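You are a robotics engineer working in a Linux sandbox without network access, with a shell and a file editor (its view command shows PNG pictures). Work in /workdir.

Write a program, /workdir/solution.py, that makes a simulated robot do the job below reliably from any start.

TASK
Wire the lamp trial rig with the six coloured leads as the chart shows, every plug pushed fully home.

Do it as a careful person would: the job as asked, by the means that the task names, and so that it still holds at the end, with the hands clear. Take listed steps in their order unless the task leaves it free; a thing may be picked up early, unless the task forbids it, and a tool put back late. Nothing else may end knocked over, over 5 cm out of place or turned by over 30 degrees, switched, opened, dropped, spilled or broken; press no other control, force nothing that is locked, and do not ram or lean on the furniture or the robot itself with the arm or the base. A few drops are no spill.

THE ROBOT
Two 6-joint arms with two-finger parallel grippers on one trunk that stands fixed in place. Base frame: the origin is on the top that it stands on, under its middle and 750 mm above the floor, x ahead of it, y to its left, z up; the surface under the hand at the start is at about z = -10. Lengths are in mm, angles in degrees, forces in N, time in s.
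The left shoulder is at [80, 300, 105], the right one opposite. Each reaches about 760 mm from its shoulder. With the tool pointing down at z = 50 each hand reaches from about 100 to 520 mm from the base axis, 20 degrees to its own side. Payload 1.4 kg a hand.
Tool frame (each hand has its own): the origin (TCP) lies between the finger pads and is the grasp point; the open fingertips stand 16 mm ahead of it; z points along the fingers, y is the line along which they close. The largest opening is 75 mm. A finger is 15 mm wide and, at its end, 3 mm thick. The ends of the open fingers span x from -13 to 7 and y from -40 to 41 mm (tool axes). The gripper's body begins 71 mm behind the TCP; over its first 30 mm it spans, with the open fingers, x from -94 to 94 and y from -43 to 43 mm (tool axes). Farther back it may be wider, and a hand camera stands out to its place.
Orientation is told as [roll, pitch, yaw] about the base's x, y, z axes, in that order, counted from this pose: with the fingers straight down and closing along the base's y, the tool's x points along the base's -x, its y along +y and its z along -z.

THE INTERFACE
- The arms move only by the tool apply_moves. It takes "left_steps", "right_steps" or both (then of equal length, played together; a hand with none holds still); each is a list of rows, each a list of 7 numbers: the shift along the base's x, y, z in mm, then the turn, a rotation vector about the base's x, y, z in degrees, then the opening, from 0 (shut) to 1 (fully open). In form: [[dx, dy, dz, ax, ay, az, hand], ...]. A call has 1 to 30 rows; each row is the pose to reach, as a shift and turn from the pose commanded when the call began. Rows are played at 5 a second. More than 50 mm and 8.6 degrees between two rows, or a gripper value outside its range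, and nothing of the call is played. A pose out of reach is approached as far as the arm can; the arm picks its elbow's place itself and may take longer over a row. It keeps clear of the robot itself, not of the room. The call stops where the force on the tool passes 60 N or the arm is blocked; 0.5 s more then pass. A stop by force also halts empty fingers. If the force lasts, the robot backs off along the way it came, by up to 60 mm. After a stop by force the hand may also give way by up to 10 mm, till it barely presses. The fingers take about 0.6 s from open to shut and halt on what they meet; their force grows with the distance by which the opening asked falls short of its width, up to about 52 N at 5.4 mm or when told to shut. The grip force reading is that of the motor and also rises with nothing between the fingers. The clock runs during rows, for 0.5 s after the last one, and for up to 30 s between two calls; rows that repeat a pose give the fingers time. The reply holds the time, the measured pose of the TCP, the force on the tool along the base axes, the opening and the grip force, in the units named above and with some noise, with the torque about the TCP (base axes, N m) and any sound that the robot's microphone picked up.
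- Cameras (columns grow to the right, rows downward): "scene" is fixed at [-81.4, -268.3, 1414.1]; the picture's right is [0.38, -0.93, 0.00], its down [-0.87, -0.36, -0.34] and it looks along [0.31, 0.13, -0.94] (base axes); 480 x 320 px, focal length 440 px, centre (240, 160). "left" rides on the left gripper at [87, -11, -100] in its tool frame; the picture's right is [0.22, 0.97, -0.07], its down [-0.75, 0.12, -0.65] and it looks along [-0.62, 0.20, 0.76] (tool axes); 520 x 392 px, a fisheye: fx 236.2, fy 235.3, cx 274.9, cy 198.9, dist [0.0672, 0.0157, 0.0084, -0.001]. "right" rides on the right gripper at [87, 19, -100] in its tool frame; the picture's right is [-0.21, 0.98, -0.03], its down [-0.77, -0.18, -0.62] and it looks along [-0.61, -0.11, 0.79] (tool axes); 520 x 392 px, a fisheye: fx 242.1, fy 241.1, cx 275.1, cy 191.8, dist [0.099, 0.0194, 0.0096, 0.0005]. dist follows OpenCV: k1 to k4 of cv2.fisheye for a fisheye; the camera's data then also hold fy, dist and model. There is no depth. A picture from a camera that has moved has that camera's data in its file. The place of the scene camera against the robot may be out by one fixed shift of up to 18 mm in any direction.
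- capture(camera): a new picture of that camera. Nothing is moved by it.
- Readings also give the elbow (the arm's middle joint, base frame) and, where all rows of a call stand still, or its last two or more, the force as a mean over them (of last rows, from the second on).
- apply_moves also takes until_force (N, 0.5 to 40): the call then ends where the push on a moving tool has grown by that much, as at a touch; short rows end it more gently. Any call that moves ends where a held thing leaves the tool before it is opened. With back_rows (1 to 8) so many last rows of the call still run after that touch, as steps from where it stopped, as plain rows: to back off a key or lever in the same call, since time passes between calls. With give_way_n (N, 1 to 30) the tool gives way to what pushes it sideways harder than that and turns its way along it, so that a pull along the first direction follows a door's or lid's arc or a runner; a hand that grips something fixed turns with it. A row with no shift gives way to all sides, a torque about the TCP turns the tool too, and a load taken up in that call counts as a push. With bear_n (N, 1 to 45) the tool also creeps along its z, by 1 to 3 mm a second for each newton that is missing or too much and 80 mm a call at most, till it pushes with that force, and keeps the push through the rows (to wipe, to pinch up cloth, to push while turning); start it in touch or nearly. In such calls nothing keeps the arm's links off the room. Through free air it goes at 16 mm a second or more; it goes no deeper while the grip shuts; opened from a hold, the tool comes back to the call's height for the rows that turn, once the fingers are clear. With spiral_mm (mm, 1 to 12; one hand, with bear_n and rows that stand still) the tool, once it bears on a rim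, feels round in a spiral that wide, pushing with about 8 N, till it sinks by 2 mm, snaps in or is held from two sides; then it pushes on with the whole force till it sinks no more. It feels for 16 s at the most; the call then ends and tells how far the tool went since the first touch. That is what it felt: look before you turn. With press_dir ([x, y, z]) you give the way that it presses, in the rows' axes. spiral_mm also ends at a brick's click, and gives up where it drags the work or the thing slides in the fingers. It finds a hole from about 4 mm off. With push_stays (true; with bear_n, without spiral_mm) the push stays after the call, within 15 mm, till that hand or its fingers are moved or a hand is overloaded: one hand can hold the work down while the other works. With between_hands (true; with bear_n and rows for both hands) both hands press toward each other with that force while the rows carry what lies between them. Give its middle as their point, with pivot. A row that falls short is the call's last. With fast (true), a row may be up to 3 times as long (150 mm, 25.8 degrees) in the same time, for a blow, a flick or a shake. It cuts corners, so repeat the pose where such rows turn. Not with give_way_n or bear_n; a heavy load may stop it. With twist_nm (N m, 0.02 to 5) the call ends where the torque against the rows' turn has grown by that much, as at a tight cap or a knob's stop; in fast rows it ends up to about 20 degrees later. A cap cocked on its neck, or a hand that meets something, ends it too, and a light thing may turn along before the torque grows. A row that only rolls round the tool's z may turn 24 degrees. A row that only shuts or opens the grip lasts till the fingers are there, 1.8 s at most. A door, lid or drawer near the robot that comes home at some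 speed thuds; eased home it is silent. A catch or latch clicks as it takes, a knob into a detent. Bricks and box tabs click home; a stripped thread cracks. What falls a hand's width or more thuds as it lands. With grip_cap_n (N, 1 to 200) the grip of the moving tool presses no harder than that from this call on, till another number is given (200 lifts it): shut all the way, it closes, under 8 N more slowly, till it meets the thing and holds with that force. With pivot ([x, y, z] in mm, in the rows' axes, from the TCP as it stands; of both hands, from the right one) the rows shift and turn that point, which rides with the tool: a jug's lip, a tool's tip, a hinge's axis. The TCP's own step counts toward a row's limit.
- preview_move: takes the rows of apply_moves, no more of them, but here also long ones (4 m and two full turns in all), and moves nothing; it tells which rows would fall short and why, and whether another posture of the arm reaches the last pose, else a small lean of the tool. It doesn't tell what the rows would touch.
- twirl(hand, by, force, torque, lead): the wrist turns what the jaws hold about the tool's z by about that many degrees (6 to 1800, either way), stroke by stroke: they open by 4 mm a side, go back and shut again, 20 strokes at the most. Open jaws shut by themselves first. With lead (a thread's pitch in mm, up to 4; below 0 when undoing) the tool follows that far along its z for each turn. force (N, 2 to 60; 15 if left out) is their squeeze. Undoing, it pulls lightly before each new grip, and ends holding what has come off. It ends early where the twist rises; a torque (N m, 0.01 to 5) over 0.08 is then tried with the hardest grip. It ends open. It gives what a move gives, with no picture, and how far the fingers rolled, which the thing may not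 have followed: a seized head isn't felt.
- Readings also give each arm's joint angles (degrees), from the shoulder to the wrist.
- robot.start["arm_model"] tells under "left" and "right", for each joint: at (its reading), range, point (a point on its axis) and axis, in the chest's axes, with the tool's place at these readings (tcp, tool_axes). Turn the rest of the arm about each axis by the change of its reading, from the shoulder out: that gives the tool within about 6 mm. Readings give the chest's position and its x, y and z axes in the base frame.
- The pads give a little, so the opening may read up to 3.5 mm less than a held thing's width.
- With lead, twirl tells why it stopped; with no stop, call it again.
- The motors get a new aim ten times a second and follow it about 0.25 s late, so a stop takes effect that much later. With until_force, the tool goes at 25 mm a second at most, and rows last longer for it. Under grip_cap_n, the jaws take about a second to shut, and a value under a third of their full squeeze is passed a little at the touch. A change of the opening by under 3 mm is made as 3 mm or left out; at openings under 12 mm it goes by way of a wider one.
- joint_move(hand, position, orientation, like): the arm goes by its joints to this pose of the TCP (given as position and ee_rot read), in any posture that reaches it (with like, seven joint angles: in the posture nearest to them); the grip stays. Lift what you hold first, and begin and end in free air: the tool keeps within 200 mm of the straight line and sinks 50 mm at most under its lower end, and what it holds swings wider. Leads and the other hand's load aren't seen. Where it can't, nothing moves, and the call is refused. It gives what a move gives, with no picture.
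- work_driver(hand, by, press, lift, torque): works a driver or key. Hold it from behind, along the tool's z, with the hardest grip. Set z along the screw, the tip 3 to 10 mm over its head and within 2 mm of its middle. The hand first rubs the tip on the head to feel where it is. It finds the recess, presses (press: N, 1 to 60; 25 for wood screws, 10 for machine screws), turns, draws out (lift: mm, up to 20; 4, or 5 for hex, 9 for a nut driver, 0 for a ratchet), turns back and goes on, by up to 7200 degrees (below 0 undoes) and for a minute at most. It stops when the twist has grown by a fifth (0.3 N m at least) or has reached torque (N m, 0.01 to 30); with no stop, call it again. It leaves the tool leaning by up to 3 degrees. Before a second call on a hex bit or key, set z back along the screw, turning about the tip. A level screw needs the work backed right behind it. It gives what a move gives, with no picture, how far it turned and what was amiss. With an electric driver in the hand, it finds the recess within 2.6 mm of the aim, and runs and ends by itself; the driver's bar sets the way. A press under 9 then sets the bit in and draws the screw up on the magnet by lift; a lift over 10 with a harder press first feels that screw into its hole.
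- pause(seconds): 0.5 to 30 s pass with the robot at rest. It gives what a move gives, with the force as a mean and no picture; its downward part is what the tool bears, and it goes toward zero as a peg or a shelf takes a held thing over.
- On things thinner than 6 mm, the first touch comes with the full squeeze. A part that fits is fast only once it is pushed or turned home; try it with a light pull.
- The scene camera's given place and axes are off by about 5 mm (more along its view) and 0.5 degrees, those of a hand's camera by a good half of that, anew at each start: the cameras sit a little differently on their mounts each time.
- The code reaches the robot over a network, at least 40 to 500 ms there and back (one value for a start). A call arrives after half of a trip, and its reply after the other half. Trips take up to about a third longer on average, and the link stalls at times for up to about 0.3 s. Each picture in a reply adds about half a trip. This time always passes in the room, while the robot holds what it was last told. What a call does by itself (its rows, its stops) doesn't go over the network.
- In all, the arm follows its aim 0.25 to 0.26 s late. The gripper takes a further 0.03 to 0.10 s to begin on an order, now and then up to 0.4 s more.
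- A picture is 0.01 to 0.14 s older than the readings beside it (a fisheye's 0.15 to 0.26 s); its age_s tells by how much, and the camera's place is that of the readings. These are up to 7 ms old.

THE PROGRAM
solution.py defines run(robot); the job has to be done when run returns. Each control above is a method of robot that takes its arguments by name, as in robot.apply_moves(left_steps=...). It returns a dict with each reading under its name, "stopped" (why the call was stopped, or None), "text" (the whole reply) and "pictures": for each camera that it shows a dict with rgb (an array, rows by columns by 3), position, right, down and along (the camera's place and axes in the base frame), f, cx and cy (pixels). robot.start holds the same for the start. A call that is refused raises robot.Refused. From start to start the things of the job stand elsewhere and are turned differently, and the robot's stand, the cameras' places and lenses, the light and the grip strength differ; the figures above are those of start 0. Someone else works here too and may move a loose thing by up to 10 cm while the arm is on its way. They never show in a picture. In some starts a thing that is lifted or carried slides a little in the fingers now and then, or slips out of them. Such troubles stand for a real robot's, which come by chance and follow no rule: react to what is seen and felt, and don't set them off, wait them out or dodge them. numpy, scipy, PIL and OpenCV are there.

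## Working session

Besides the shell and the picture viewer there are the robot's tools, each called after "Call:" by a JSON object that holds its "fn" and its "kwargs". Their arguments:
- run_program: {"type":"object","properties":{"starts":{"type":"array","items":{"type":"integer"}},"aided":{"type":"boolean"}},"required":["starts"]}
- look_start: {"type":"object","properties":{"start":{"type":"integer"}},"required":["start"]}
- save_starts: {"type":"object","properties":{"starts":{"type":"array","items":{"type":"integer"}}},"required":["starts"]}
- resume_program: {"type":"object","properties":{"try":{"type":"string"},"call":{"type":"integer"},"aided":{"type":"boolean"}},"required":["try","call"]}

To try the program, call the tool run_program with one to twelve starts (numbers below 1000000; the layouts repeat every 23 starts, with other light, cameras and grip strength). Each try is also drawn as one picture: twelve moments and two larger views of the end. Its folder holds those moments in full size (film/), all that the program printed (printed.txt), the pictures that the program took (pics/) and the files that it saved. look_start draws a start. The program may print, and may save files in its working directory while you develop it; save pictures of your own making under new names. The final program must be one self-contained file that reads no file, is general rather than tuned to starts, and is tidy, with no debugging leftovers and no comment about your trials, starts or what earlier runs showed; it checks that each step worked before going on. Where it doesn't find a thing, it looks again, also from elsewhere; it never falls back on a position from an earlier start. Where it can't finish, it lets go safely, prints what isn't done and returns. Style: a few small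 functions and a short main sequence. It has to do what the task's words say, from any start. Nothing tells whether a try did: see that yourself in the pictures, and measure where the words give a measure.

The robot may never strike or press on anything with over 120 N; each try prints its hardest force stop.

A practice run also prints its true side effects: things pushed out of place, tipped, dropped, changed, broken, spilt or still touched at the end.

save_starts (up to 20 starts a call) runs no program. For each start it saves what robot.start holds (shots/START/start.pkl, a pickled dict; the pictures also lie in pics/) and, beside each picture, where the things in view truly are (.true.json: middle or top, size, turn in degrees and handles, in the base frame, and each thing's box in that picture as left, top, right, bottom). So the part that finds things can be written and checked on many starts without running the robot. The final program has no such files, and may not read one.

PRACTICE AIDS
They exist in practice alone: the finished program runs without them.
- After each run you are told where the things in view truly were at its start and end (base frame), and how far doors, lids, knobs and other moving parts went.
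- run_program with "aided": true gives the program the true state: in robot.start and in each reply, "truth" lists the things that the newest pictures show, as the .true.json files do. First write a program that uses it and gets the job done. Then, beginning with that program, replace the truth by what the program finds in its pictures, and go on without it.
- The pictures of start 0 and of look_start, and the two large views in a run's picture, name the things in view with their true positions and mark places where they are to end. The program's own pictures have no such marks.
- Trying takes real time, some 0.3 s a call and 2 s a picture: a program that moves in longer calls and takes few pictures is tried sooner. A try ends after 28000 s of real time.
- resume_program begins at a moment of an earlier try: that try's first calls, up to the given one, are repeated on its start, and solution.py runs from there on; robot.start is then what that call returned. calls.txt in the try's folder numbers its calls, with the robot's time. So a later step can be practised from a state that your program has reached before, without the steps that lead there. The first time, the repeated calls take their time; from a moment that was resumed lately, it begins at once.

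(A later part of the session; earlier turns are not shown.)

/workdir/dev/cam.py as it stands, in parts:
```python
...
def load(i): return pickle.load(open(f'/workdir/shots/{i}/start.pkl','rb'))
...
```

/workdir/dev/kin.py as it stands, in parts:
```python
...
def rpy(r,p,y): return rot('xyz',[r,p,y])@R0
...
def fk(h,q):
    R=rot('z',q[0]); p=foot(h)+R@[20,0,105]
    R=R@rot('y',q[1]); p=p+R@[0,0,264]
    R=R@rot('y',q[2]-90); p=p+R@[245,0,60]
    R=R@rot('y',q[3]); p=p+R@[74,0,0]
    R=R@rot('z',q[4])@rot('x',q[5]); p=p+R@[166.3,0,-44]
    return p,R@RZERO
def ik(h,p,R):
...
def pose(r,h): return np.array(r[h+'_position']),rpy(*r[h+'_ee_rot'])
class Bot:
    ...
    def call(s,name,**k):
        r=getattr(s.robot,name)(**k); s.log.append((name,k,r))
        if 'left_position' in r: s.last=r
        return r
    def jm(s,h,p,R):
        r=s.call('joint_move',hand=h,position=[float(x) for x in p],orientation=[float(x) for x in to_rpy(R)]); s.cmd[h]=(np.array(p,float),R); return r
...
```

View /workdir/v/a.png

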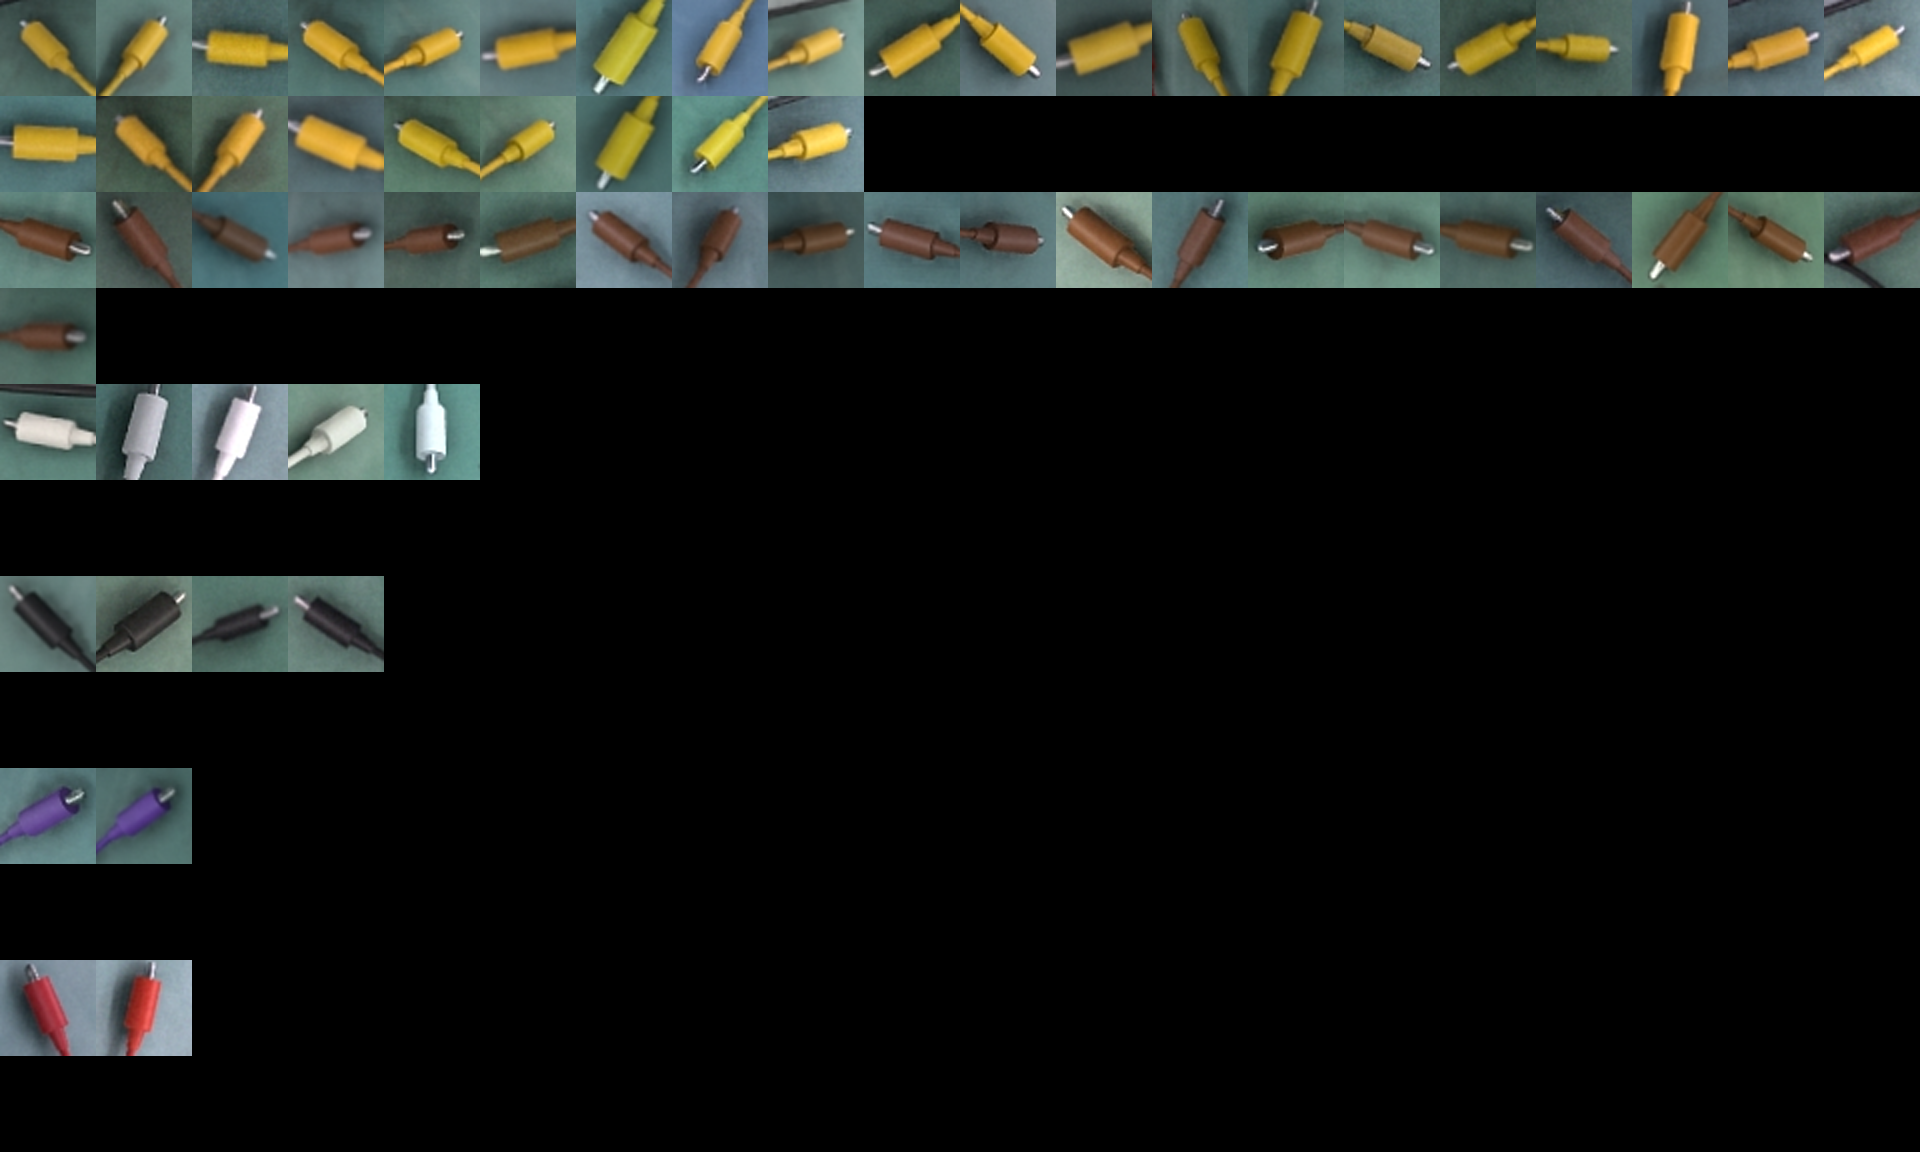

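```bash
cd /workdir && cat dev/e4.py; head -c 5000 runs/006_start0/printed.txt
```

```text
OFF={'left':np.array([-1.22,0.6,0.15,-0.45,0.16,-0.22]),'right':np.array([-1.35,0.75,0.25,2.85,0.53,-1.15])}
BAND=np.array([.45,.85,.9,.8,.75,.65])
def run(robot):
    b=Bot(robot)
    def q(h): return ik(h,*pose(b.last,h))
    def true(h): return fk(h,q(h)+OFF[h])
    def to(h,p,R,hold=3,**k):
        g=ik(h,np.array(p,float),R)-OFF[h]; d=g-q(h)
        c=np.where(abs(d)>.12,g+BAND*np.sign(d),ik(h,*b.cmd[h]))
        r=b.go({h:fk(h,c)},hold=hold,**k); print('to',h,true(h)[0]-p,q(h)-g,r[h+'_ft_force'],r[h+'_width'],r[h+'_grasp_force'])
    def look(*cams):
        for c in cams: r=b.cap(c)
        p,R=true('left')
        for t in r['truth']:
            if t['name']=='brown lead plug': print('   truth',t['centre'],t['yaw'],t['tilt'],R.T@(t['centre']-p))
    b.jm('left',[280,150,140],rpy(0,0,0)); b.jm('right',[280,-200,140],rpy(0,-30,60))
    to('left',[280,120,100],rpy(0,0,0)); to('right',[290,-20,110],rpy(0,-60,90)); look('right')
    to('left',[280,120,100],rpy(0,0,-90)); look('right')
    to('right',[250,-200,140],rpy(0,-30,60))
    R=rpy(0,-33,-100); a=rot('z',-100)[:,0]; c=np.array([358,-30,-3.4])
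    G=np.array([-3.,0,10])
    b.g['left']=.4
    to('left',c-R@G+[0,0,50],R); look('left')
    to('right',[290,-60,25],rpy(0,-30,25)); 
    to('left',c-R@G+[0,0,8],R); look('left','right')
    to('left',c-R@G+[0,0,0],R); look('left','right')
    to('left',c-R@G+[0,0,-4],R); look('left','right')
    b.g['left']=0; b.go({'left':b.cmd['left']},hold=2); print(b.last['text']); look('left','right')
    to('left',c-R@G+[0,0,40],R); look('left','right')
    to('right',[290,-100,100],rpy(0,-30,45)); 
    R=rpy(0,-33,5.1); n=rot('z',5.1)[:,0]; s=np.array([396.8,209.3,28])
    to('left',s-R@G-n*80+[0,0,20],R); look('left','scene')
    to('left',s-R@G-n*32,R); 
    to('right',[340,90,60],rpy(0,-35,75)); look('left','right')
    t=time.time()
    r=b.call('apply_moves',left_steps=[[0,0,0,0,0,0,0]]*10,bear_n=30,spiral_mm=5,press_dir=[float(x) for x in n]); print(r['text'],r['stopped'],time.time()-t,true('left')[0]); look('left','right')
    r=b.call('pause',seconds=1); print(r['text'][:300])
    r=b.call('apply_moves',left_steps=[[0,0,0,0,0,0,.3]]*3); print(r['text'][:300]); look('left','right')
    r=b.call('apply_moves',left_steps=[[-5,0,20,0,0,0,.3],[-15,0,50,0,0,0,.3]]); print(r['text'][:300]); look('left','right','scene')
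    b.save()
to left [-0.57  0.18 -2.06] [-0.16  0.25  0.2  -0.1   0.24 -0.16] [2.0, 0.3, 0.8] 75.0 0.0
to right [ 0.5   0.26 -5.1 ] [ 0.04  0.87  0.09 -0.29 -0.16  0.12] [0.5, -0.2, 0.5] 75.0 0.1
   truth [298.0, 231.0, -3.0] 26.0 90 [-18.75 110.21 101.66]
   truth [358.0, -30.0, -3.0] 170.0 90 [ -78.75 -150.78   99.66]
to left [-0.32 -0.38 -1.88] [-0.03  0.2   0.2  -0.24 -0.12 -0.03] [1.9, -1.6, 0.5] 75.0 0.1
   truth [298.0, 231.0, -3.0] 26.0 90 [111.34  18.67 101.11]
   truth [358.0, -30.0, -3.0] 170.0 90 [-149.66   78.67  100.78]
to right [-2.28 -1.68  0.01] [-0.36 -0.7   0.38  0.29  0.22 -0.2 ] [-0.5, -0.2, -2.3] 75.0 0.0
to left [ 1.66  2.48 -1.91] [ 0.31 -0.18  0.71 -0.63  0.17  0.2 ] [-1.9, 0.8, -1.7] 30.1 0.1
   truth [298.0, 231.0, -3.0] 26.0 90 [ 227.65 -105.07  -83.15]
   truth [358.0, -30.0, -3.0] 170.0 90 [20.61 -1.51 51.51]
to right [-10.82 -13.19 -14.29] [-0.25 -0.07  2.88 -0.16  0.48 -0.55] [-1.0, -1.7, -0.8] 75.0 0.0
to left [10.7  -8.12 18.72] [ 0.78 -1.31 -1.24 -1.2  -1.78 -0.45] [2.6, 3.8, 5.8] 29.9 0.1
   truth [298.0, 231.0, -3.0] 26.0 90 [ 215.22 -114.93 -122.59]
   truth [358.0, -30.0, -3.0] 170.0 90 [ 17.97 -13.16  27.27]
to left [12.86 -8.95 24.51] [ 0.76 -1.8  -1.8  -0.69 -1.45 -0.42] [1.6, 4.3, 9.4] 29.6 0.1
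   truth [298.0, 231.0, -3.0] 26.0 90 [ 213.54 -117.08 -125.93]
   truth [358.0, -30.0, -3.0] 170.0 90 [ 16.91 -15.69  24.99]
to left [ 12.71 -10.54  27.81] [ 0.77 -2.14 -1.87 -0.72 -1.92 -0.59] [2.3, 4.0, 10.1] 29.4 0.2
   truth [298.0, 231.0, -3.0] 26.0 90 [ 212.96 -117.22 -129.78]
   truth [358.0, -30.0, -3.0] 170.0 90 [ 18.01 -15.8   23.28]
time_s: 24.1
left_position: [373.4, -21.7, 17.5]
left_ee_rot: [2.3, -35.6, -100.1]
left_ft_force: [2.5, 1.3, 6.0]
left_mean force: [2.03, 1.93, 5.69]
left_moment: [-0.31, 0.51, -0.03]
left_width: 0.0
left_grasp_force: 36.3
left_joint angles: [39.4, 29.0, 0.0, 95.5, 34.1, 60.8, -54.3]
left_elbow: [174.0, 205.9, 336.0]
right_position: [281.6, -60.2, 16.3]
right_ee_rot: [0.7, -30.1, 23.6]
right_ft_force: [-1.6, -2.3, -3.1]
right_mean force: [-1.35, -2.67, -2.07]
right_moment: [0.13, -0.03, -0.07]
right_width: 74.9
right_grasp_force: 0.1
right_joint angles: [50.6, 2.0, 0.0, 130.5, 20.0, 102.5, 23.7]
right_elbow: [78.1, -278.0, 369.0]
left joints allow a turn about the tool's z of: [60.0, -180.0]
chest position: [0.1, -0.0, 104.9]
chest axes: [[1.0, 0.0, 0.0], [0.0, 1.0, 0.0], [0.0, 0.0, 1.0]]
   truth [298.0, 231.0, -3.0] 26.0 90 [ 205.97 -111.92 -130.68]
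   truth [358.0, -30.0, -3.0] 170.0 90 [ 6.07 -8.62 14.55]
to left [ 2.49 -0.86 -1.65] [ 0.15  0.85 -0.95  0.47 -0.13  0.46] [0.1, 0.3, -0.7] 0.0 35.3
   truth [298.0, 231.0, -3.0] 26.0 90 [ 224.69 -108.06  -91.89]
   truth [358.0, -30.0, -3.0] 170.0 90 [17.95 -2.47 41.64]
to right [3.58 1.49 4.52] [-0.43 -0.22 -0.49 -0.36  0.44 -0.18] [-0.6, 0.6, 0.2] 75.0 0.1
to left [5.91 0.31 2.11] [ 0.82 -0.45  0.43 -1.91 -0.44  0.65] [1.4, -0.4, 0.6] 0.0 35.9
   truth [298.0, 231.0, -3.0] 26.0 90 [45.42 31.66 40.79]
   truth [358.0, -30.0, -3.0] 170.0 90 [  18.08 -233.63   65.15]
to left [-1.1   1.04 -1.78] [ 0.22  0.05  0.29 -0.1  -0.23  0.08] [-2.5, 1.0, -0.4] 0.0 36.0
to right [1.65 2.99 3.44] [ 0.05 -0.27  0.03 -0.87  0.01  0.12] [-1.3, -0.8, -0.2] 75.0 0.1
   truth [298.0, 231.0, -3.0] 26.0 90 [66.13 29.31  0.23]
   truth [358.0, -30.0, -3.0] 170.0 90 [  35.57 -235.98   20.46]
time_s: 55.4
left_position: [375.1, 203.8, 38.9]
left_ee_rot: [-0.9, -25.5, 6.1]
left_ft_force: [-7.8, 0.3, 5.1]
left_mean force: [-8.68, 0.7, 4.5]
left_moment: [0.11, -0.42, 0.13]
left_width: 0.0
left_grasp_force: 35.8
left_joint angles: [18.9, 3.3, 0.0, 122.1, 30.9, 99.6, 22.7]
left_elbow: [93.0, 288.8, 369.0]
right_position: [340.4, 108.9, 76.2]
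right_ee_rot: [-2.1, -39.4, 76.4]
right_ft_force: [-0.8, -1.7, -0.2]
right_mean force: [-1.13, -1.68, -0.44]
right_moment: [0.04, -0.03, -0.05]
right_width: 75.0
right_grasp_force: 0.1
right_joint angles: [52.9, 25.9, 0.0, 89.6, 26.8, 77.3, -18.4]
right_elbow: [142.3, -192.0, 342.9]
left joints allow a turn about the tool's z of: [40.0, -90.0]
the left tool went since the first touch: [-3.4, -11.4, 2.1]
chest position: [0.1, -0.0, 104.9]
chest axes: [[1.0, 0.0, 0.0001], [0.0, 1.0, 0.0], [-0.0001, 0.0, 1.0]] None 12.840102434158325 [373.41 197.29  35.39]
   truth [298.0, 231.0, -3.0] 26.0 90 [81.62 40.28  3.39]
   truth [358.0, -30.0, -3.0] 170.0 90 [  48.42 -224.78   22.4 ]
time_s: 57.2
left_position: [375.1, 203.7, 38.9]
left_ee_rot: [-1.0, -25.4, 6.1]
left_ft_force: [-9.0, 0.2, 5.4]
left_mean force: [-8.97, 0.35, 5.04]
left_moment: [0.03, -0.56, 0.16]
left_width: 0.0
left_grasp_force: 35.9
left_joint angles: [18.9, 3.3, 0.0, 122.1, 30.9, 99.5, 22.7]
left_elbow: [93.0
time_s: 58.6
left_position: [375.6, 193.8, 39.9]
left_ee_rot: [-3.3, -25.5, 5.8]
left_ft_force: [-6.0, -3.0, 2.6]
left_mean force: [-7.45, -2.8, 3.49]
left_moment: [0.25, -0.32, 0.12]
left_width: 21.8
left_grasp_force: 0.0
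left_joint angles: [19.5, 3.2, 0.0, 122.1, 30.0, 97.6, 22.8]
left_elbow: [93.
   truth [298.0, 231.0, 
```

```bash
cd /workdir && cat > dev/e6.py <<'E'
BAND=np.array([.4,.8,.9,.8,.75,.6])
def run(robot):
    b=Bot(robot); H=('left','right'); rng=np.random.default_rng(0); D=[]
    b.jm('left',[270,300,110],rpy(0,-35,0)); b.jm('right',[300,-200,100],rpy(0,-35,0))
    def q(h): return ik(h,*pose(b.last,h))
    q0={h:ik(h,*b.cmd[h]) for h in H}
    print(robot.preview_move(left_steps=[[0,0,0,0,0,0,1]]))
    def play(ds,tag):
        a={}
        for h in H:
            p0,R0_=b.cmd[h]; P=[fk(h,q0[h]+d) for d in ds]; b.cmd[h]=P[-1]
            a[h+'_steps']=[[float(x) for x in [*(p-p0),*Rot.from_matrix(R@R0_.T).as_rotvec(degrees=True),1]] for p,R in P]
        r=b.call('apply_moves',**a); D.append((tag,np.array(ds),[q(h)-q0[h] for h in H],r['time_s']))
    one=np.ones(6)
    play([0*one]*4,'init')
    for d in list(np.arange(.2,1.7,.2))+list(np.arange(.6,-1.3,-.2)): play([d*one]*3,'ramp')
    for tag,amps,rep in (('d1',np.linspace(1.6,.2,8),1),('d2',np.linspace(1.4,.4,6),2),('d3',np.linspace(2.5,.25,12),1)):
        for i in range(7):
            g=rng.normal(0,.7,6)
            play([g]*2+[g+BAND*a*(-1)**k for k,a in enumerate(amps) for _ in range(rep)]+[g],tag)
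    pickle.dump(D,open('d.pkl','wb'))
E
cat dev/kin.py dev/e6.py > solution.py
```

```text
(no output)
```

Call:
{"fn": "run_program", "kwargs": {"starts": [0,2,3], "aided": true}}

```text
start 0: the program crashed; ended at 52 s after 37 calls; force stops 0; side effects: none; picture: runs/008_start0/film.png
truly, at the start (base frame, mm): brown rig lead middle [354.0, 109.0, -7.0]; brown lead plug middle [298.0, 231.0, -3.0], turned 26.0 degrees; brown lead plug middle [358.0, -30.0, -3.0], turned 170.0 degrees; black rig lead middle [202.0, 20.0, -7.0]; black lead plug middle [186.0, 164.0, -3.0], turned 24.0 degrees; black lead plug middle [154.0, -124.0, -3.0], turned 153.0 degrees; purple rig lead middle [279.0, 173.0, -7.0]; purple lead plug middle [188.0, 270.0, -3.0], turned -113.0 degrees; purple lead plug middle [285.0, 41.0, -3.0], turned -33.0 degrees; red rig lead middle [165.0, -233.0, -7.0]; red lead plug middle [205.0, -36.0, -3.0], turned -7.0 degrees; red lead plug middle [199.0, -412.0, -3.0], turned -126.0 degrees; yellow rig lead middle [338.0, -274.0, -7.0]; yellow lead plug middle [400.0, -140.0, -3.0], turned -45.0 degrees; yellow lead plug middle [362.0, -416.0, -3.0], turned -150.0 degrees; white rig lead middle [303.0, -326.0, -7.0]
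truly, at the end (base frame, mm): brown rig lead middle [354.0, 109.0, -7.0]; brown lead plug middle [298.0, 231.0, -3.0], turned 26.0 degrees; brown lead plug middle [358.0, -30.0, -3.0], turned 170.0 degrees; black rig lead middle [202.0, 20.0, -7.0]; black lead plug middle [186.0, 164.0, -3.0], turned 24.0 degrees; black lead plug middle [154.0, -124.0, -3.0], turned 153.0 degrees; purple rig lead middle [279.0, 173.0, -7.0]; purple lead plug middle [188.0, 270.0, -3.0], turned -113.0 degrees; purple lead plug middle [285.0, 41.0, -3.0], turned -33.0 degrees; red rig lead middle [165.0, -233.0, -7.0]; red lead plug middle [205.0, -36.0, -3.0], turned -7.0 degrees; red lead plug middle [199.0, -412.0, -3.0], turned -126.0 degrees; yellow rig lead middle [338.0, -274.0, -7.0]; yellow lead plug middle [400.0, -140.0, -3.0], turned -45.0 degrees; yellow lead plug middle [362.0, -416.0, -3.0], turned -150.0 degrees; white rig lead middle [303.0, -326.0, -7.0]
, -7.0], 'corners': [[206.0, 262.0, -4.0], [206.0, 262.0, -4.0], [296.0, 58.0, -4.0], [306.0, 74.0, -5.0]], 'top_z': -4.0}, {'name': 'purple lead plug', 'centre': [188.0, 270.0, -3.0], 'size': [13.0, 13.0, 43.0], 'yaw': -113.0, 'tilt': 90, 'foot_top_z': [-11.0, 4.0]}, {'name': 'purple lead plug', 'centre': [285.0, 41.0, -3.0], 'size': [13.0, 13.0, 43.0], 'yaw': -33.0, 'tilt': 90, 'foot_top_z': [-11.0, 4.0]}, {'name': 'red rig lead', 'centre': [165.0, -233.0, -7.0], 'corners': [[202.0, -56.0, -4.0], [202.0, -56.0, -4.0], [164.0, -386.0, -5.0], [183.0, -401.0, -4.0]], 'top_z': -4.0}, {'name': 'red lead plug', 'centre': [205.0, -36.0, -3.0], 'size': [13.0, 13.0, 43.0], 'yaw': -7.0, 'tilt': 90, 'foot_top_z': [-11.0, 4.0]}, {'name': 'red lead plug', 'centre': [199.0, -412.0, -3.0], 'size': [13.0, 13.0, 43.0], 'yaw': -126.0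, 'tilt': 90, 'foot_top_z': [-11.0, 4.0]}, {'name': 'yellow rig lead', 'centre': [338.0, -274.0, -7.0], 'corners': [[386.0, -153.0, -4.0], [386.0, -153.0, -4.0], [352.0, -399.0, -4.0], [352.0, -399.0, -4.0]], 'top_z': -4.0}, {'name': 'yellow lead plug', 'centre': [400.0, -140.0, -3.0], 'size': [13.0, 13.0, 43.0], 'yaw': -45.0, 'tilt': 90, 'foot_top_z': [-11.0, 4.0]}, {'name': 'yellow lead plug', 'centre': [362.0, -416.0, -3.0], 'size': [13.0, 13.0, 43.0], 'yaw': -150.0, 'tilt': 90, 'foot_top_z': [-10.0, 4.0]}, {'name': 'white rig lead', 'centre': [303.0, -326.0, -7.0], 'corners': [[291.0, -142.0, -4.0], [291.0, -142.0, -4.0], [322.0, -511.0, -4.0], [322.0, -511.0, -4.0]], 'top_z': -4.0}], 'pictures': {}}
Traceback (most recent call last):
  File "solution.py", line 80, in run
    play([g]*2+[g+BAND*a*(-1)**k for k,a in enumerate(amps) for _ in range(rep)]+[g],tag)
    ~~~~^^^^^^^^^^^^^^^^^^^^^^^^^^^^^^^^^^^^^^^^^^^^^^^^^^^^^^^^^^^^^^^^^^^^^^^^^^^^^^^^^
  File "solution.py", line 73, in play
    r=b.call('apply_moves',**a); D.append((tag,np.array(ds),[q(h)-q0[h] for h in H],r['time_s']))
  File "solution.py", line 37, in call
    r=getattr(s.robot,name)(**k); s.log.append((name,k,r))
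Refused: row 4 steps farther than a row can; nothing moved

start 2: the program crashed; ended at 55 s after 37 calls; force stops 0; side effects: none; picture: runs/008_start2/film.png
truly, at the start (base frame, mm): brown rig lead middle [322.0, -19.0, -4.0]; brown lead plug middle [368.0, 114.0, 0.0], turned 135.0 degrees; brown lead plug middle [296.0, -162.0, 0.0], turned -3.0 degrees; black rig lead middle [121.0, 57.0, -4.0]; black lead plug middle [228.0, 164.0, 0.0], turned -51.0 degrees; black lead plug middle [82.0, -83.0, 0.0], turned 174.0 degrees; purple rig lead middle [270.0, 87.0, -4.0]; purple lead plug middle [305.0, 226.0, 0.0], turned -177.0 degrees; purple lead plug middle [229.0, -52.0, 0.0], turned -9.0 degrees; red rig lead middle [151.0, -394.0, -4.0]; red lead plug middle [168.0, -238.0, 0.0], turned 28.0 degrees; red lead plug middle [36.0, -527.0, 0.0], turned -174.0 degrees; yellow rig lead middle [343.0, -419.0, -4.0]; yellow lead plug middle [347.0, -271.0, 0.0], turned -9.0 degrees; yellow lead plug middle [282.0, -555.0, 0.0], turned 137.0 degrees; white rig lead middle [226.0, -391.0, -4.0]
truly, at the end (base frame, mm): brown rig lead middle [322.0, -19.0, -4.0]; brown lead plug middle [368.0, 114.0, 0.0], turned 135.0 degrees; brown lead plug middle [296.0, -162.0, 0.0], turned -3.0 degrees; black rig lead middle [121.0, 57.0, -4.0]; black lead plug middle [228.0, 164.0, 0.0], turned -51.0 degrees; black lead plug middle [82.0, -83.0, 0.0], turned 174.0 degrees; purple rig lead middle [270.0, 87.0, -4.0]; purple lead plug middle [305.0, 226.0, 0.0], turned -177.0 degrees; purple lead plug middle [229.0, -52.0, 0.0], turned -9.0 degrees; red rig lead middle [151.0, -394.0, -4.0]; red lead plug middle [168.0, -238.0, 0.0],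 turned 28.0 degrees; red lead plug middle [36.0, -527.0, 0.0], turned -174.0 degrees; yellow rig lead middle [343.0, -419.0, -4.0]; yellow lead plug middle [347.0, -271.0, 0.0], turned -9.0 degrees; yellow lead plug middle [282.0, -555.0, 0.0], turned 137.0 degrees; white rig lead middle [226.0, -391.0, -4.0]
 lead', 'centre': [270.0, 87.0, -4.0], 'corners': [[306.0, 205.0, 0.0], [306.0, 205.0, 0.0], [232.0, -32.0, 0.0], [232.0, -32.0, 0.0]], 'top_z': 0.0}, {'name': 'purple lead plug', 'centre': [305.0, 226.0, 0.0], 'size': [14.0, 14.0, 45.0], 'yaw': -177.0, 'tilt': 90, 'foot_top_z': [-8.0, 8.0]}, {'name': 'purple lead plug', 'centre': [229.0, -52.0, 0.0], 'size': [14.0, 14.0, 45.0], 'yaw': -9.0, 'tilt': 90, 'foot_top_z': [-8.0, 8.0]}, {'name': 'red rig lead', 'centre': [151.0, -394.0, -4.0], 'corners': [[225.0, -344.0, -4.0], [177.0, -256.0, 0.0], [34.0, -506.0, 0.0], [34.0, -506.0, 0.0]], 'top_z': 0.0}, {'name': 'red lead plug', 'centre': [168.0, -238.0, 0.0], 'size': [14.0, 14.0, 45.0], 'yaw': 28.0, 'tilt': 90, 'foot_top_z': [-8.0, 8.0]}, {'name': 'red lead plug', 'centre': [36.0, -527.0, 0.0], 'size': [14.0, 14.0, 45.0], 'yaw': -174.0, 'tilt': 90, 'foot_top_z': [-9.0, 9.0]}, {'name': 'yellow rig lead', 'centre': [343.0, -419.0, -4.0], 'corners': [[343.0, -291.0, 0.0], [343.0, -291.0, 0.0], [295.0, -540.0, 0.0], [295.0, -540.0, 0.0]], 'top_z': 0.0}, {'name': 'yellow lead plug', 'centre': [347.0, -271.0, 0.0], 'size': [14.0, 14.0, 45.0], 'yaw': -9.0, 'tilt': 90, 'foot_top_z': [-8.0, 8.0]}, {'name': 'yellow lead plug', 'centre': [282.0, -555.0, 0.0], 'size': [14.0, 14.0, 45.0], 'yaw': 137.0, 'tilt': 90, 'foot_top_z': [-7.0, 8.0]}, {'name': 'white rig lead', 'centre': [226.0, -391.0, -4.0], 'corners': [[271.0, -212.0, 0.0], [271.0, -212.0, 0.0], [207.0, -554.0, -1.0], [221.0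, -567.0, 0.0]], 'top_z': 0.0}], 'pictures': {}}
Traceback (most recent call last):
  File "solution.py", line 80, in run
    play([g]*2+[g+BAND*a*(-1)**k for k,a in enumerate(amps) for _ in range(rep)]+[g],tag)
    ~~~~^^^^^^^^^^^^^^^^^^^^^^^^^^^^^^^^^^^^^^^^^^^^^^^^^^^^^^^^^^^^^^^^^^^^^^^^^^^^^^^^^
  File "solution.py", line 73, in play
    r=b.call('apply_moves',**a); D.append((tag,np.array(ds),[q(h)-q0[h] for h in H],r['time_s']))
  File "solution.py", line 37, in call
    r=getattr(s.robot,name)(**k); s.log.append((name,k,r))
Refused: row 4 steps farther than a row can; nothing moved

start 3: the program crashed; ended at 59 s after 37 calls; force stops 0; side effects: none; picture: runs/008_start3/film.png
truly, at the start (base frame, mm): brown rig lead middle [390.0, 204.0, -1.0]; brown lead plug middle [332.0, 308.0, 3.0], turned -118.0 degrees; brown lead plug middle [348.0, 75.0, 3.0], turned -31.0 degrees; black rig lead middle [176.0, 189.0, -1.0]; black lead plug middle [203.0, 338.0, 3.0], turned 171.0 degrees; black lead plug middle [153.0, 41.0, 3.0], turned -4.0 degrees; purple rig lead middle [243.0, 140.0, 0.0]; purple lead plug middle [151.0, 252.0, 3.0], turned -120.0 degrees; purple lead plug middle [304.0, 9.0, 2.0], turned 17.0 degrees; red rig lead middle [201.0, -310.0, -1.0]; red lead plug middle [196.0, -109.0, 2.0], turned -18.0 degrees; red lead plug middle [155.0, -504.0, 2.0], turned 146.0 degrees; yellow rig lead middle [377.0, -297.0, -1.0]; yellow lead plug middle [397.0, -152.0, 3.0], turned -33.0 degrees; yellow lead plug middle [384.0, -451.0, 3.0], turned 180.0 degrees; white rig lead middle [285.0, -252.0, -1.0]
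truly, at the end (base frame, mm): brown rig lead middle [390.0, 204.0, -1.0]; brown lead plug middle [332.0, 308.0, 3.0], turned -118.0 degrees; brown lead plug middle [348.0, 75.0, 3.0], turned -31.0 degrees; black rig lead middle [176.0, 189.0, -1.0]; black lead plug middle [203.0, 338.0, 3.0], turned 171.0 degrees; black lead plug middle [153.0, 41.0, 3.0], turned -4.0 degrees; purple rig lead middle [243.0, 140.0, 0.0]; purple lead plug middle [151.0, 252.0, 3.0], turned -120.0 degrees; purple lead plug middle [304.0, 9.0, 2.0], turned 17.0 degrees; red rig lead middle [201.0, -310.0, -1.0]; red lead plug middle [196.0, -109.0, 2.0], turned -18.0 degrees; red lead plug middle [155.0, -504.0, 2.0], turned 146.0 degrees; yellow rig lead middle [377.0, -297.0, -1.0]; yellow lead plug middle [397.0, -152.0, 3.0], turned -33.0 degrees; yellow lead plug middle [384.0, -451.0, 3.0], turned 180.0 degrees; white rig lead middle [285.0, -252.0, -1.0]
lead', 'centre': [243.0, 140.0, 0.0], 'corners': [[166.0, 238.0, 4.0], [166.0, 238.0, 4.0], [299.0, 28.0, 2.0], [299.0, 28.0, 2.0]], 'top_z': 4.0}, {'name': 'purple lead plug', 'centre': [151.0, 252.0, 3.0], 'size': [14.0, 14.0, 44.0], 'yaw': -120.0, 'tilt': 88, 'foot_top_z': [-6.0, 12.0]}, {'name': 'purple lead plug', 'centre': [304.0, 9.0, 2.0], 'size': [14.0, 14.0, 44.0], 'yaw': 17.0, 'tilt': 90, 'foot_top_z': [-5.0, 10.0]}, {'name': 'red rig lead', 'centre': [201.0, -310.0, -1.0], 'corners': [[190.0, -128.0, 2.0], [190.0, -128.0, 2.0], [166.0, -487.0, 2.0], [166.0, -487.0, 2.0]], 'top_z': 2.0}, {'name': 'red lead plug', 'centre': [196.0, -109.0, 2.0], 'size': [14.0, 14.0, 44.0], 'yaw': -18.0, 'tilt': 90, 'foot_top_z': [-5.0, 10.0]}, {'name': 'red lead plug', 'centre': [155.0, -504.0, 2.0], 'size': [14.0, 14.0, 44.0], 'yaw':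 146.0, 'tilt': 90, 'foot_top_z': [-5.0, 10.0]}, {'name': 'yellow rig lead', 'centre': [377.0, -297.0, -1.0], 'corners': [[385.0, -169.0, 2.0], [385.0, -169.0, 2.0], [382.0, -431.0, 2.0], [382.0, -431.0, 2.0]], 'top_z': 2.0}, {'name': 'yellow lead plug', 'centre': [397.0, -152.0, 3.0], 'size': [14.0, 14.0, 44.0], 'yaw': -33.0, 'tilt': 90, 'foot_top_z': [-5.0, 10.0]}, {'name': 'yellow lead plug', 'centre': [384.0, -451.0, 3.0], 'size': [14.0, 14.0, 44.0], 'yaw': 180.0, 'tilt': 90, 'foot_top_z': [-4.0, 9.0]}, {'name': 'white rig lead', 'centre': [285.0, -252.0, -1.0], 'corners': [[286.0, -67.0, 2.0], [286.0, -67.0, 2.0], [286.0, -438.0, 2.0], [286.0, -438.0, 2.0]], 'top_z': 2.0}], 'pictures': {}}
Traceback (most recent call last):
  File "solution.py", line 80, in run
    play([g]*2+[g+BAND*a*(-1)**k for k,a in enumerate(amps) for _ in range(rep)]+[g],tag)
    ~~~~^^^^^^^^^^^^^^^^^^^^^^^^^^^^^^^^^^^^^^^^^^^^^^^^^^^^^^^^^^^^^^^^^^^^^^^^^^^^^^^^^
  File "solution.py", line 73, in play
    r=b.call('apply_moves',**a); D.append((tag,np.array(ds),[q(h)-q0[h] for h in H],r['time_s']))
  File "solution.py", line 37, in call
    r=getattr(s.robot,name)(**k); s.log.append((name,k,r))
Refused: row 4 steps farther than a row can; nothing moved
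```

```bash
cd /workdir && head -c 600 runs/008_start0/printed.txt; sed -i "s/np.linspace(2.5,.25,12)/np.linspace(1.8,.5,14)/; /preview_move/d" dev/e6.py; cat dev/kin.py dev/e6.py > solution.py
```

```text
{'stopped': None, 'text': 'every row is in reach', 'every row is in reach': '', 'truth': [{'name': 'brown rig lead', 'centre': [354.0, 109.0, -7.0], 'corners': [[305.0, 212.0, -4.0], [305.0, 212.0, -4.0], [361.0, -11.0, -4.0], [361.0, -11.0, -4.0]], 'top_z': -4.0}, {'name': 'brown lead plug', 'centre': [298.0, 231.0, -3.0], 'size': [13.0, 13.0, 43.0], 'yaw': 26.0, 'tilt': 90, 'foot_top_z': [-10.0, 3.0]}, {'name': 'brown lead plug', 'centre': [358.0, -30.0, -3.0], 'size': [13.0, 13.0, 43.0], 'yaw': 170.0, 'tilt': 90, 'foot_top_z': [-10.0, 4.0]}, {'name': 'black rig lead', 'centre': [202.0, 20.0
```

Call:
{"fn": "run_program", "kwargs": {"starts": [0,2], "aided": true}}

```text
start 0: the program crashed; ended at 52 s after 36 calls; force stops 0; side effects: none; picture: runs/009_start0/film.png
truly, at the start (base frame, mm): brown rig lead middle [354.0, 109.0, -7.0]; brown lead plug middle [298.0, 231.0, -3.0], turned 26.0 degrees; brown lead plug middle [358.0, -30.0, -3.0], turned 170.0 degrees; black rig lead middle [202.0, 20.0, -7.0]; black lead plug middle [186.0, 164.0, -3.0], turned 24.0 degrees; black lead plug middle [154.0, -124.0, -3.0], turned 153.0 degrees; purple rig lead middle [279.0, 173.0, -7.0]; purple lead plug middle [188.0, 270.0, -3.0], turned -113.0 degrees; purple lead plug middle [285.0, 41.0, -3.0], turned -33.0 degrees; red rig lead middle [165.0, -233.0, -7.0]; red lead plug middle [205.0, -36.0, -3.0], turned -7.0 degrees; red lead plug middle [199.0, -412.0, -3.0], turned -126.0 degrees; yellow rig lead middle [338.0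, -274.0, -7.0]; yellow lead plug middle [400.0, -140.0, -3.0], turned -45.0 degrees; yellow lead plug middle [362.0, -416.0, -3.0], turned -150.0 degrees; white rig lead middle [303.0, -326.0, -7.0]
truly, at the end (base frame, mm): brown rig lead middle [354.0, 109.0, -7.0]; brown lead plug middle [298.0, 231.0, -3.0], turned 26.0 degrees; brown lead plug middle [358.0, -30.0, -3.0], turned 170.0 degrees; black rig lead middle [202.0, 20.0, -7.0]; black lead plug middle [186.0, 164.0, -3.0], turned 24.0 degrees; black lead plug middle [154.0, -124.0, -3.0], turned 153.0 degrees; purple rig lead middle [279.0, 173.0, -7.0]; purple lead plug middle [188.0, 270.0, -3.0], turned -113.0 degrees; purple lead plug middle [285.0, 41.0, -3.0], turned -33.0 degrees; red rig lead middle [165.0, -233.0, -7.0]; red lead plug middle [205.0, -36.0, -3.0], turned -7.0 degrees; red lead plug middle [199.0, -412.0, -3.0], turned -126.0 degrees; yellow rig lead middle [338.0, -274.0, -7.0]; yellow lead plug middle [400.0, -140.0, -3.0], turned -45.0 degrees; yellow lead plug middle [362.0, -416.0, -3.0], turned -150.0 degrees; white rig lead middle [303.0, -326.0, -7.0]
Traceback (most recent call last):
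  File "solution.py", line 79, in run
    play([g]*2+[g+BAND*a*(-1)**k for k,a in enumerate(amps) for _ in range(rep)]+[g],tag)
    ~~~~^^^^^^^^^^^^^^^^^^^^^^^^^^^^^^^^^^^^^^^^^^^^^^^^^^^^^^^^^^^^^^^^^^^^^^^^^^^^^^^^^
  File "solution.py", line 72, in play
    r=b.call('apply_moves',**a); D.append((tag,np.array(ds),[q(h)-q0[h] for h in H],r['time_s']))
  File "solution.py", line 37, in call
    r=getattr(s.robot,name)(**k); s.log.append((name,k,r))
Refused: row 4 steps farther than a row can; nothing moved

start 2: the program crashed; ended at 55 s after 36 calls; force stops 0; side effects: none; picture: runs/009_start2/film.png
truly, at the start (base frame, mm): brown rig lead middle [322.0, -19.0, -4.0]; brown lead plug middle [368.0, 114.0, 0.0], turned 135.0 degrees; brown lead plug middle [296.0, -162.0, 0.0], turned -3.0 degrees; black rig lead middle [121.0, 57.0, -4.0]; black lead plug middle [228.0, 164.0, 0.0], turned -51.0 degrees; black lead plug middle [82.0, -83.0, 0.0], turned 174.0 degrees; purple rig lead middle [270.0, 87.0, -4.0]; purple lead plug middle [305.0, 226.0, 0.0], turned -177.0 degrees; purple lead plug middle [229.0, -52.0, 0.0], turned -9.0 degrees; red rig lead middle [151.0, -394.0, -4.0]; red lead plug middle [168.0, -238.0, 0.0], turned 28.0 degrees; red lead plug middle [36.0, -527.0, 0.0], turned -174.0 degrees; yellow rig lead middle [343.0, -419.0, -4.0]; yellow lead plug middle [347.0, -271.0, 0.0], turned -9.0 degrees; yellow lead plug middle [282.0, -555.0, 0.0], turned 137.0 degrees; white rig lead middle [226.0, -391.0, -4.0]
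truly, at the end (base frame, mm): brown rig lead middle [322.0, -19.0, -4.0]; brown lead plug middle [368.0, 114.0, 0.0], turned 135.0 degrees; brown lead plug middle [296.0, -162.0, 0.0], turned -3.0 degrees; black rig lead middle [121.0, 57.0, -4.0]; black lead plug middle [228.0, 164.0, 0.0], turned -51.0 degrees; black lead plug middle [82.0, -83.0, 0.0], turned 174.0 degrees; purple rig lead middle [270.0, 87.0, -4.0]; purple lead plug middle [305.0, 226.0, 0.0], turned -177.0 degrees; purple lead plug middle [229.0, -52.0, 0.0], turned -9.0 degrees; red rig lead middle [151.0, -394.0, -4.0]; red lead plug middle [168.0, -238.0, 0.0], turned 28.0 degrees; red lead plug middle [36.0, -527.0, 0.0], turned -174.0 degrees; yellow rig lead middle [343.0, -419.0, -4.0]; yellow lead plug middle [347.0, -271.0, 0.0], turned -9.0 degrees; yellow lead plug middle [282.0, -555.0, 0.0], turned 137.0 degrees; white rig lead middle [226.0, -391.0, -4.0]
Traceback (most recent call last):
  File "solution.py", line 79, in run
    play([g]*2+[g+BAND*a*(-1)**k for k,a in enumerate(amps) for _ in range(rep)]+[g],tag)
    ~~~~^^^^^^^^^^^^^^^^^^^^^^^^^^^^^^^^^^^^^^^^^^^^^^^^^^^^^^^^^^^^^^^^^^^^^^^^^^^^^^^^^
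  File "solution.py", line 72, in play
    r=b.call('apply_moves',**a); D.append((tag,np.array(ds),[q(h)-q0[h] for h in H],r['time_s']))
  File "solution.py", line 37, in call
    r=getattr(s.robot,name)(**k); s.log.append((name,k,r))
Refused: row 4 steps farther than a row can; nothing moved
```

```bash
cd /workdir; python3 - <<'E'
import pickle,numpy as np
np.set_printoptions(precision=2,suppress=True,linewidth=170,sign=' ',floatmode='fixed')
for s in (0,2):
    D=pickle.load(open(f'runs/009_start{s}/d.pkl','rb'))
    for tag,ds,q,t in D:
        if tag in('init','ramp'): print('%5.1f'%ds[-1,0],q[0],q[1])
    for T in ('d1','d2','d3'):
        e=np.array([np.array(q)-ds[-1] for tag,ds,q,t in D if tag==T]); print(T,e.mean(0).ravel(),'\n  ',e.std(0).ravel())
E
```

```text
Traceback (most recent call last):
  File "<stdin>", line 4, in <module>
FileNotFoundError: [Errno 2] No such file or directory: 'runs/009_start0/d.pkl'
```

```bash
cd /workdir && sed -i "s/BAND=np.array(\[.4,.8,.9,/BAND=np.array([.4,.8,-.9,/; s/r\['time_s'\]))$/r['time_s'])); pickle.dump(D,open('d.pkl','wb'))/" dev/e6.py; cat dev/kin.py dev/e6.py > solution.py
```

```text
(no output)
```

Call:
{"fn": "run_program", "kwargs": {"starts": [2], "aided": true}}

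```text
start 2: the program ran to its end; ended at 103 s after 42 calls; force stops 0; side effects: none; picture: runs/010_start2/film.png
truly, at the start (base frame, mm): brown rig lead middle [322.0, -19.0, -4.0]; brown lead plug middle [368.0, 114.0, 0.0], turned 135.0 degrees; brown lead plug middle [296.0, -162.0, 0.0], turned -3.0 degrees; black rig lead middle [121.0, 57.0, -4.0]; black lead plug middle [228.0, 164.0, 0.0], turned -51.0 degrees; black lead plug middle [82.0, -83.0, 0.0], turned 174.0 degrees; purple rig lead middle [270.0, 87.0, -4.0]; purple lead plug middle [305.0, 226.0, 0.0], turned -177.0 degrees; purple lead plug middle [229.0, -52.0, 0.0], turned -9.0 degrees; red rig lead middle [151.0, -394.0, -4.0]; red lead plug middle [168.0, -238.0, 0.0], turned 28.0 degrees; red lead plug middle [36.0, -527.0, 0.0], turned -174.0 degrees; yellow rig lead middle [343.0, -419.0, -4.0]; yellow lead plug middle [347.0, -271.0, 0.0], turned -9.0 degrees; yellow lead plug middle [282.0, -555.0, 0.0], turned 137.0 degrees; white rig lead middle [226.0, -391.0, -4.0]
truly, at the end (base frame, mm): brown rig lead middle [322.0, -19.0, -4.0]; brown lead plug middle [368.0, 114.0, 0.0], turned 135.0 degrees; brown lead plug middle [296.0, -162.0, 0.0], turned -3.0 degrees; black rig lead middle [121.0, 57.0, -4.0]; black lead plug middle [228.0, 164.0, 0.0], turned -51.0 degrees; black lead plug middle [82.0, -83.0, 0.0], turned 174.0 degrees; purple rig lead middle [270.0, 87.0, -4.0]; purple lead plug middle [305.0, 226.0, 0.0], turned -177.0 degrees; purple lead plug middle [229.0, -52.0, 0.0], turned -9.0 degrees; red rig lead middle [151.0, -394.0, -4.0]; red lead plug middle [168.0, -238.0, 0.0], turned 28.0 degrees; red lead plug middle [36.0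, -527.0, 0.0], turned -174.0 degrees; yellow rig lead middle [343.0, -419.0, -4.0]; yellow lead plug middle [347.0, -271.0, 0.0], turned -9.0 degrees; yellow lead plug middle [282.0, -555.0, 0.0], turned 137.0 degrees; white rig lead middle [226.0, -391.0, -4.0]
```

```bash
cd /workdir; python3 - <<'E'
import pickle,numpy as np
np.set_printoptions(precision=2,suppress=True,linewidth=170,sign=' ',floatmode='fixed')
for s in (2,):
    D=pickle.load(open(f'runs/010_start{s}/d.pkl','rb'))
    for tag,ds,q,t in D:
        if tag in('init','ramp'): print('%5.1f'%ds[-1,0],q[0],q[1])
    for T in ('d1','d2','d3'):
        e=np.array([np.array(q)-ds[-1] for tag,ds,q,t in D if tag==T]); print(T,e.mean(0).ravel(),'\n  ',e.std(0).ravel())
E
```

```text
  0.0 [-0.22  0.30 -0.72  0.81 -0.52 -0.26] [-0.17  0.67 -0.74  0.77  0.69 -0.61]
  0.2 [-0.02  0.28 -0.50  0.72 -0.30 -0.43] [ 0.06  0.54 -0.51  0.75  0.52 -0.31]
  0.4 [ 0.07  0.25 -0.45  0.70 -0.20  0.14] [-0.02  0.51 -0.30  0.63  0.63 -0.11]
  0.6 [ 0.42  0.36 -0.31  0.75 -0.18  0.26] [ 0.48  0.54  0.09  0.79  0.64  0.37]
  0.8 [ 0.80  0.40  0.02  0.78 -0.12  0.34] [ 0.86  0.60  0.06  0.80  0.53  0.70]
  1.0 [ 0.90  0.70  0.33  0.77  0.47  0.51] [ 0.78  0.66  0.07  0.76  0.71  0.64]
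  1.2 [ 1.05  0.95  0.36  0.78  0.47  0.97] [ 1.12  0.67  0.59  0.71  0.66  1.14]
  1.4 [ 1.03  1.00  0.62  0.76  0.89  0.95] [ 1.36  0.81  0.72  0.75  0.73  1.17]
  1.6 [ 1.73  1.13  0.84  0.79  1.03  1.38] [ 1.47  1.14  1.00  0.89  1.07  1.21]
  0.6 [ 0.72  0.88  0.74  0.85  0.94  1.03] [ 1.00  1.17  0.92  0.84  1.03  1.04]
  0.4 [ 0.27  0.71  0.78  0.80  1.05  0.40] [ 0.67  1.10  1.00  0.74  1.00  0.98]
  0.2 [ 0.22  0.56  0.77  0.77  0.77  0.35] [ 0.54  0.99  0.94  0.79  0.75  0.60]
 -0.0 [ 0.06  0.38  0.76  0.66  0.50  0.30] [ 0.46  0.80  0.95  0.51  0.52  0.67]
 -0.2 [-0.11 -0.32  0.77  0.65  0.04  0.24] [ 0.15  0.48  0.89  0.45  0.50  0.45]
 -0.4 [-0.12 -0.37  0.49  0.68 -0.09 -0.02] [-0.20  0.09  0.77  0.30  0.19  0.16]
 -0.6 [-0.32 -0.40  0.45  0.25 -0.33 -0.10] [-0.46 -0.14  0.44  0.18  0.18 -0.41]
 -0.8 [-0.98 -0.66  0.28 -0.02 -0.32 -0.39] [-0.67 -0.17  0.17  0.12 -0.03 -0.43]
 -1.0 [-0.99 -0.57 -0.25 -0.09 -0.38 -0.72] [-0.68 -0.32  0.12 -0.21 -0.60 -0.42]
 -1.2 [-1.06 -1.16 -0.22 -0.23 -0.83 -0.77] [-0.71 -0.64  0.09 -0.54 -0.85 -0.80]
d1 [-0.22 -0.08 -0.23  0.16  0.01 -0.22  0.11  0.17  0.03  0.11  0.03  0.11] 
   [ 0.18  0.21  0.27  0.27  0.22  0.20  0.13  0.14  0.18  0.46  0.14  0.18]
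d2 [-0.36 -0.16 -0.18  0.19  0.06 -0.23  0.08  0.10  0.07  0.15  0.10  0.12] 
   [ 0.23  0.15  0.20  0.22  0.12  0.22  0.14  0.15  0.26  0.25  0.12  0.13]
d3 [-0.13 -0.18 -0.13  0.04 -0.14 -0.03  0.05  0.10 -0.09  0.20  0.05  0.08] 
   [ 0.17  0.11  0.14  0.31  0.18  0.15  0.11  0.13  0.15  0.29  0.09  0.09]
```

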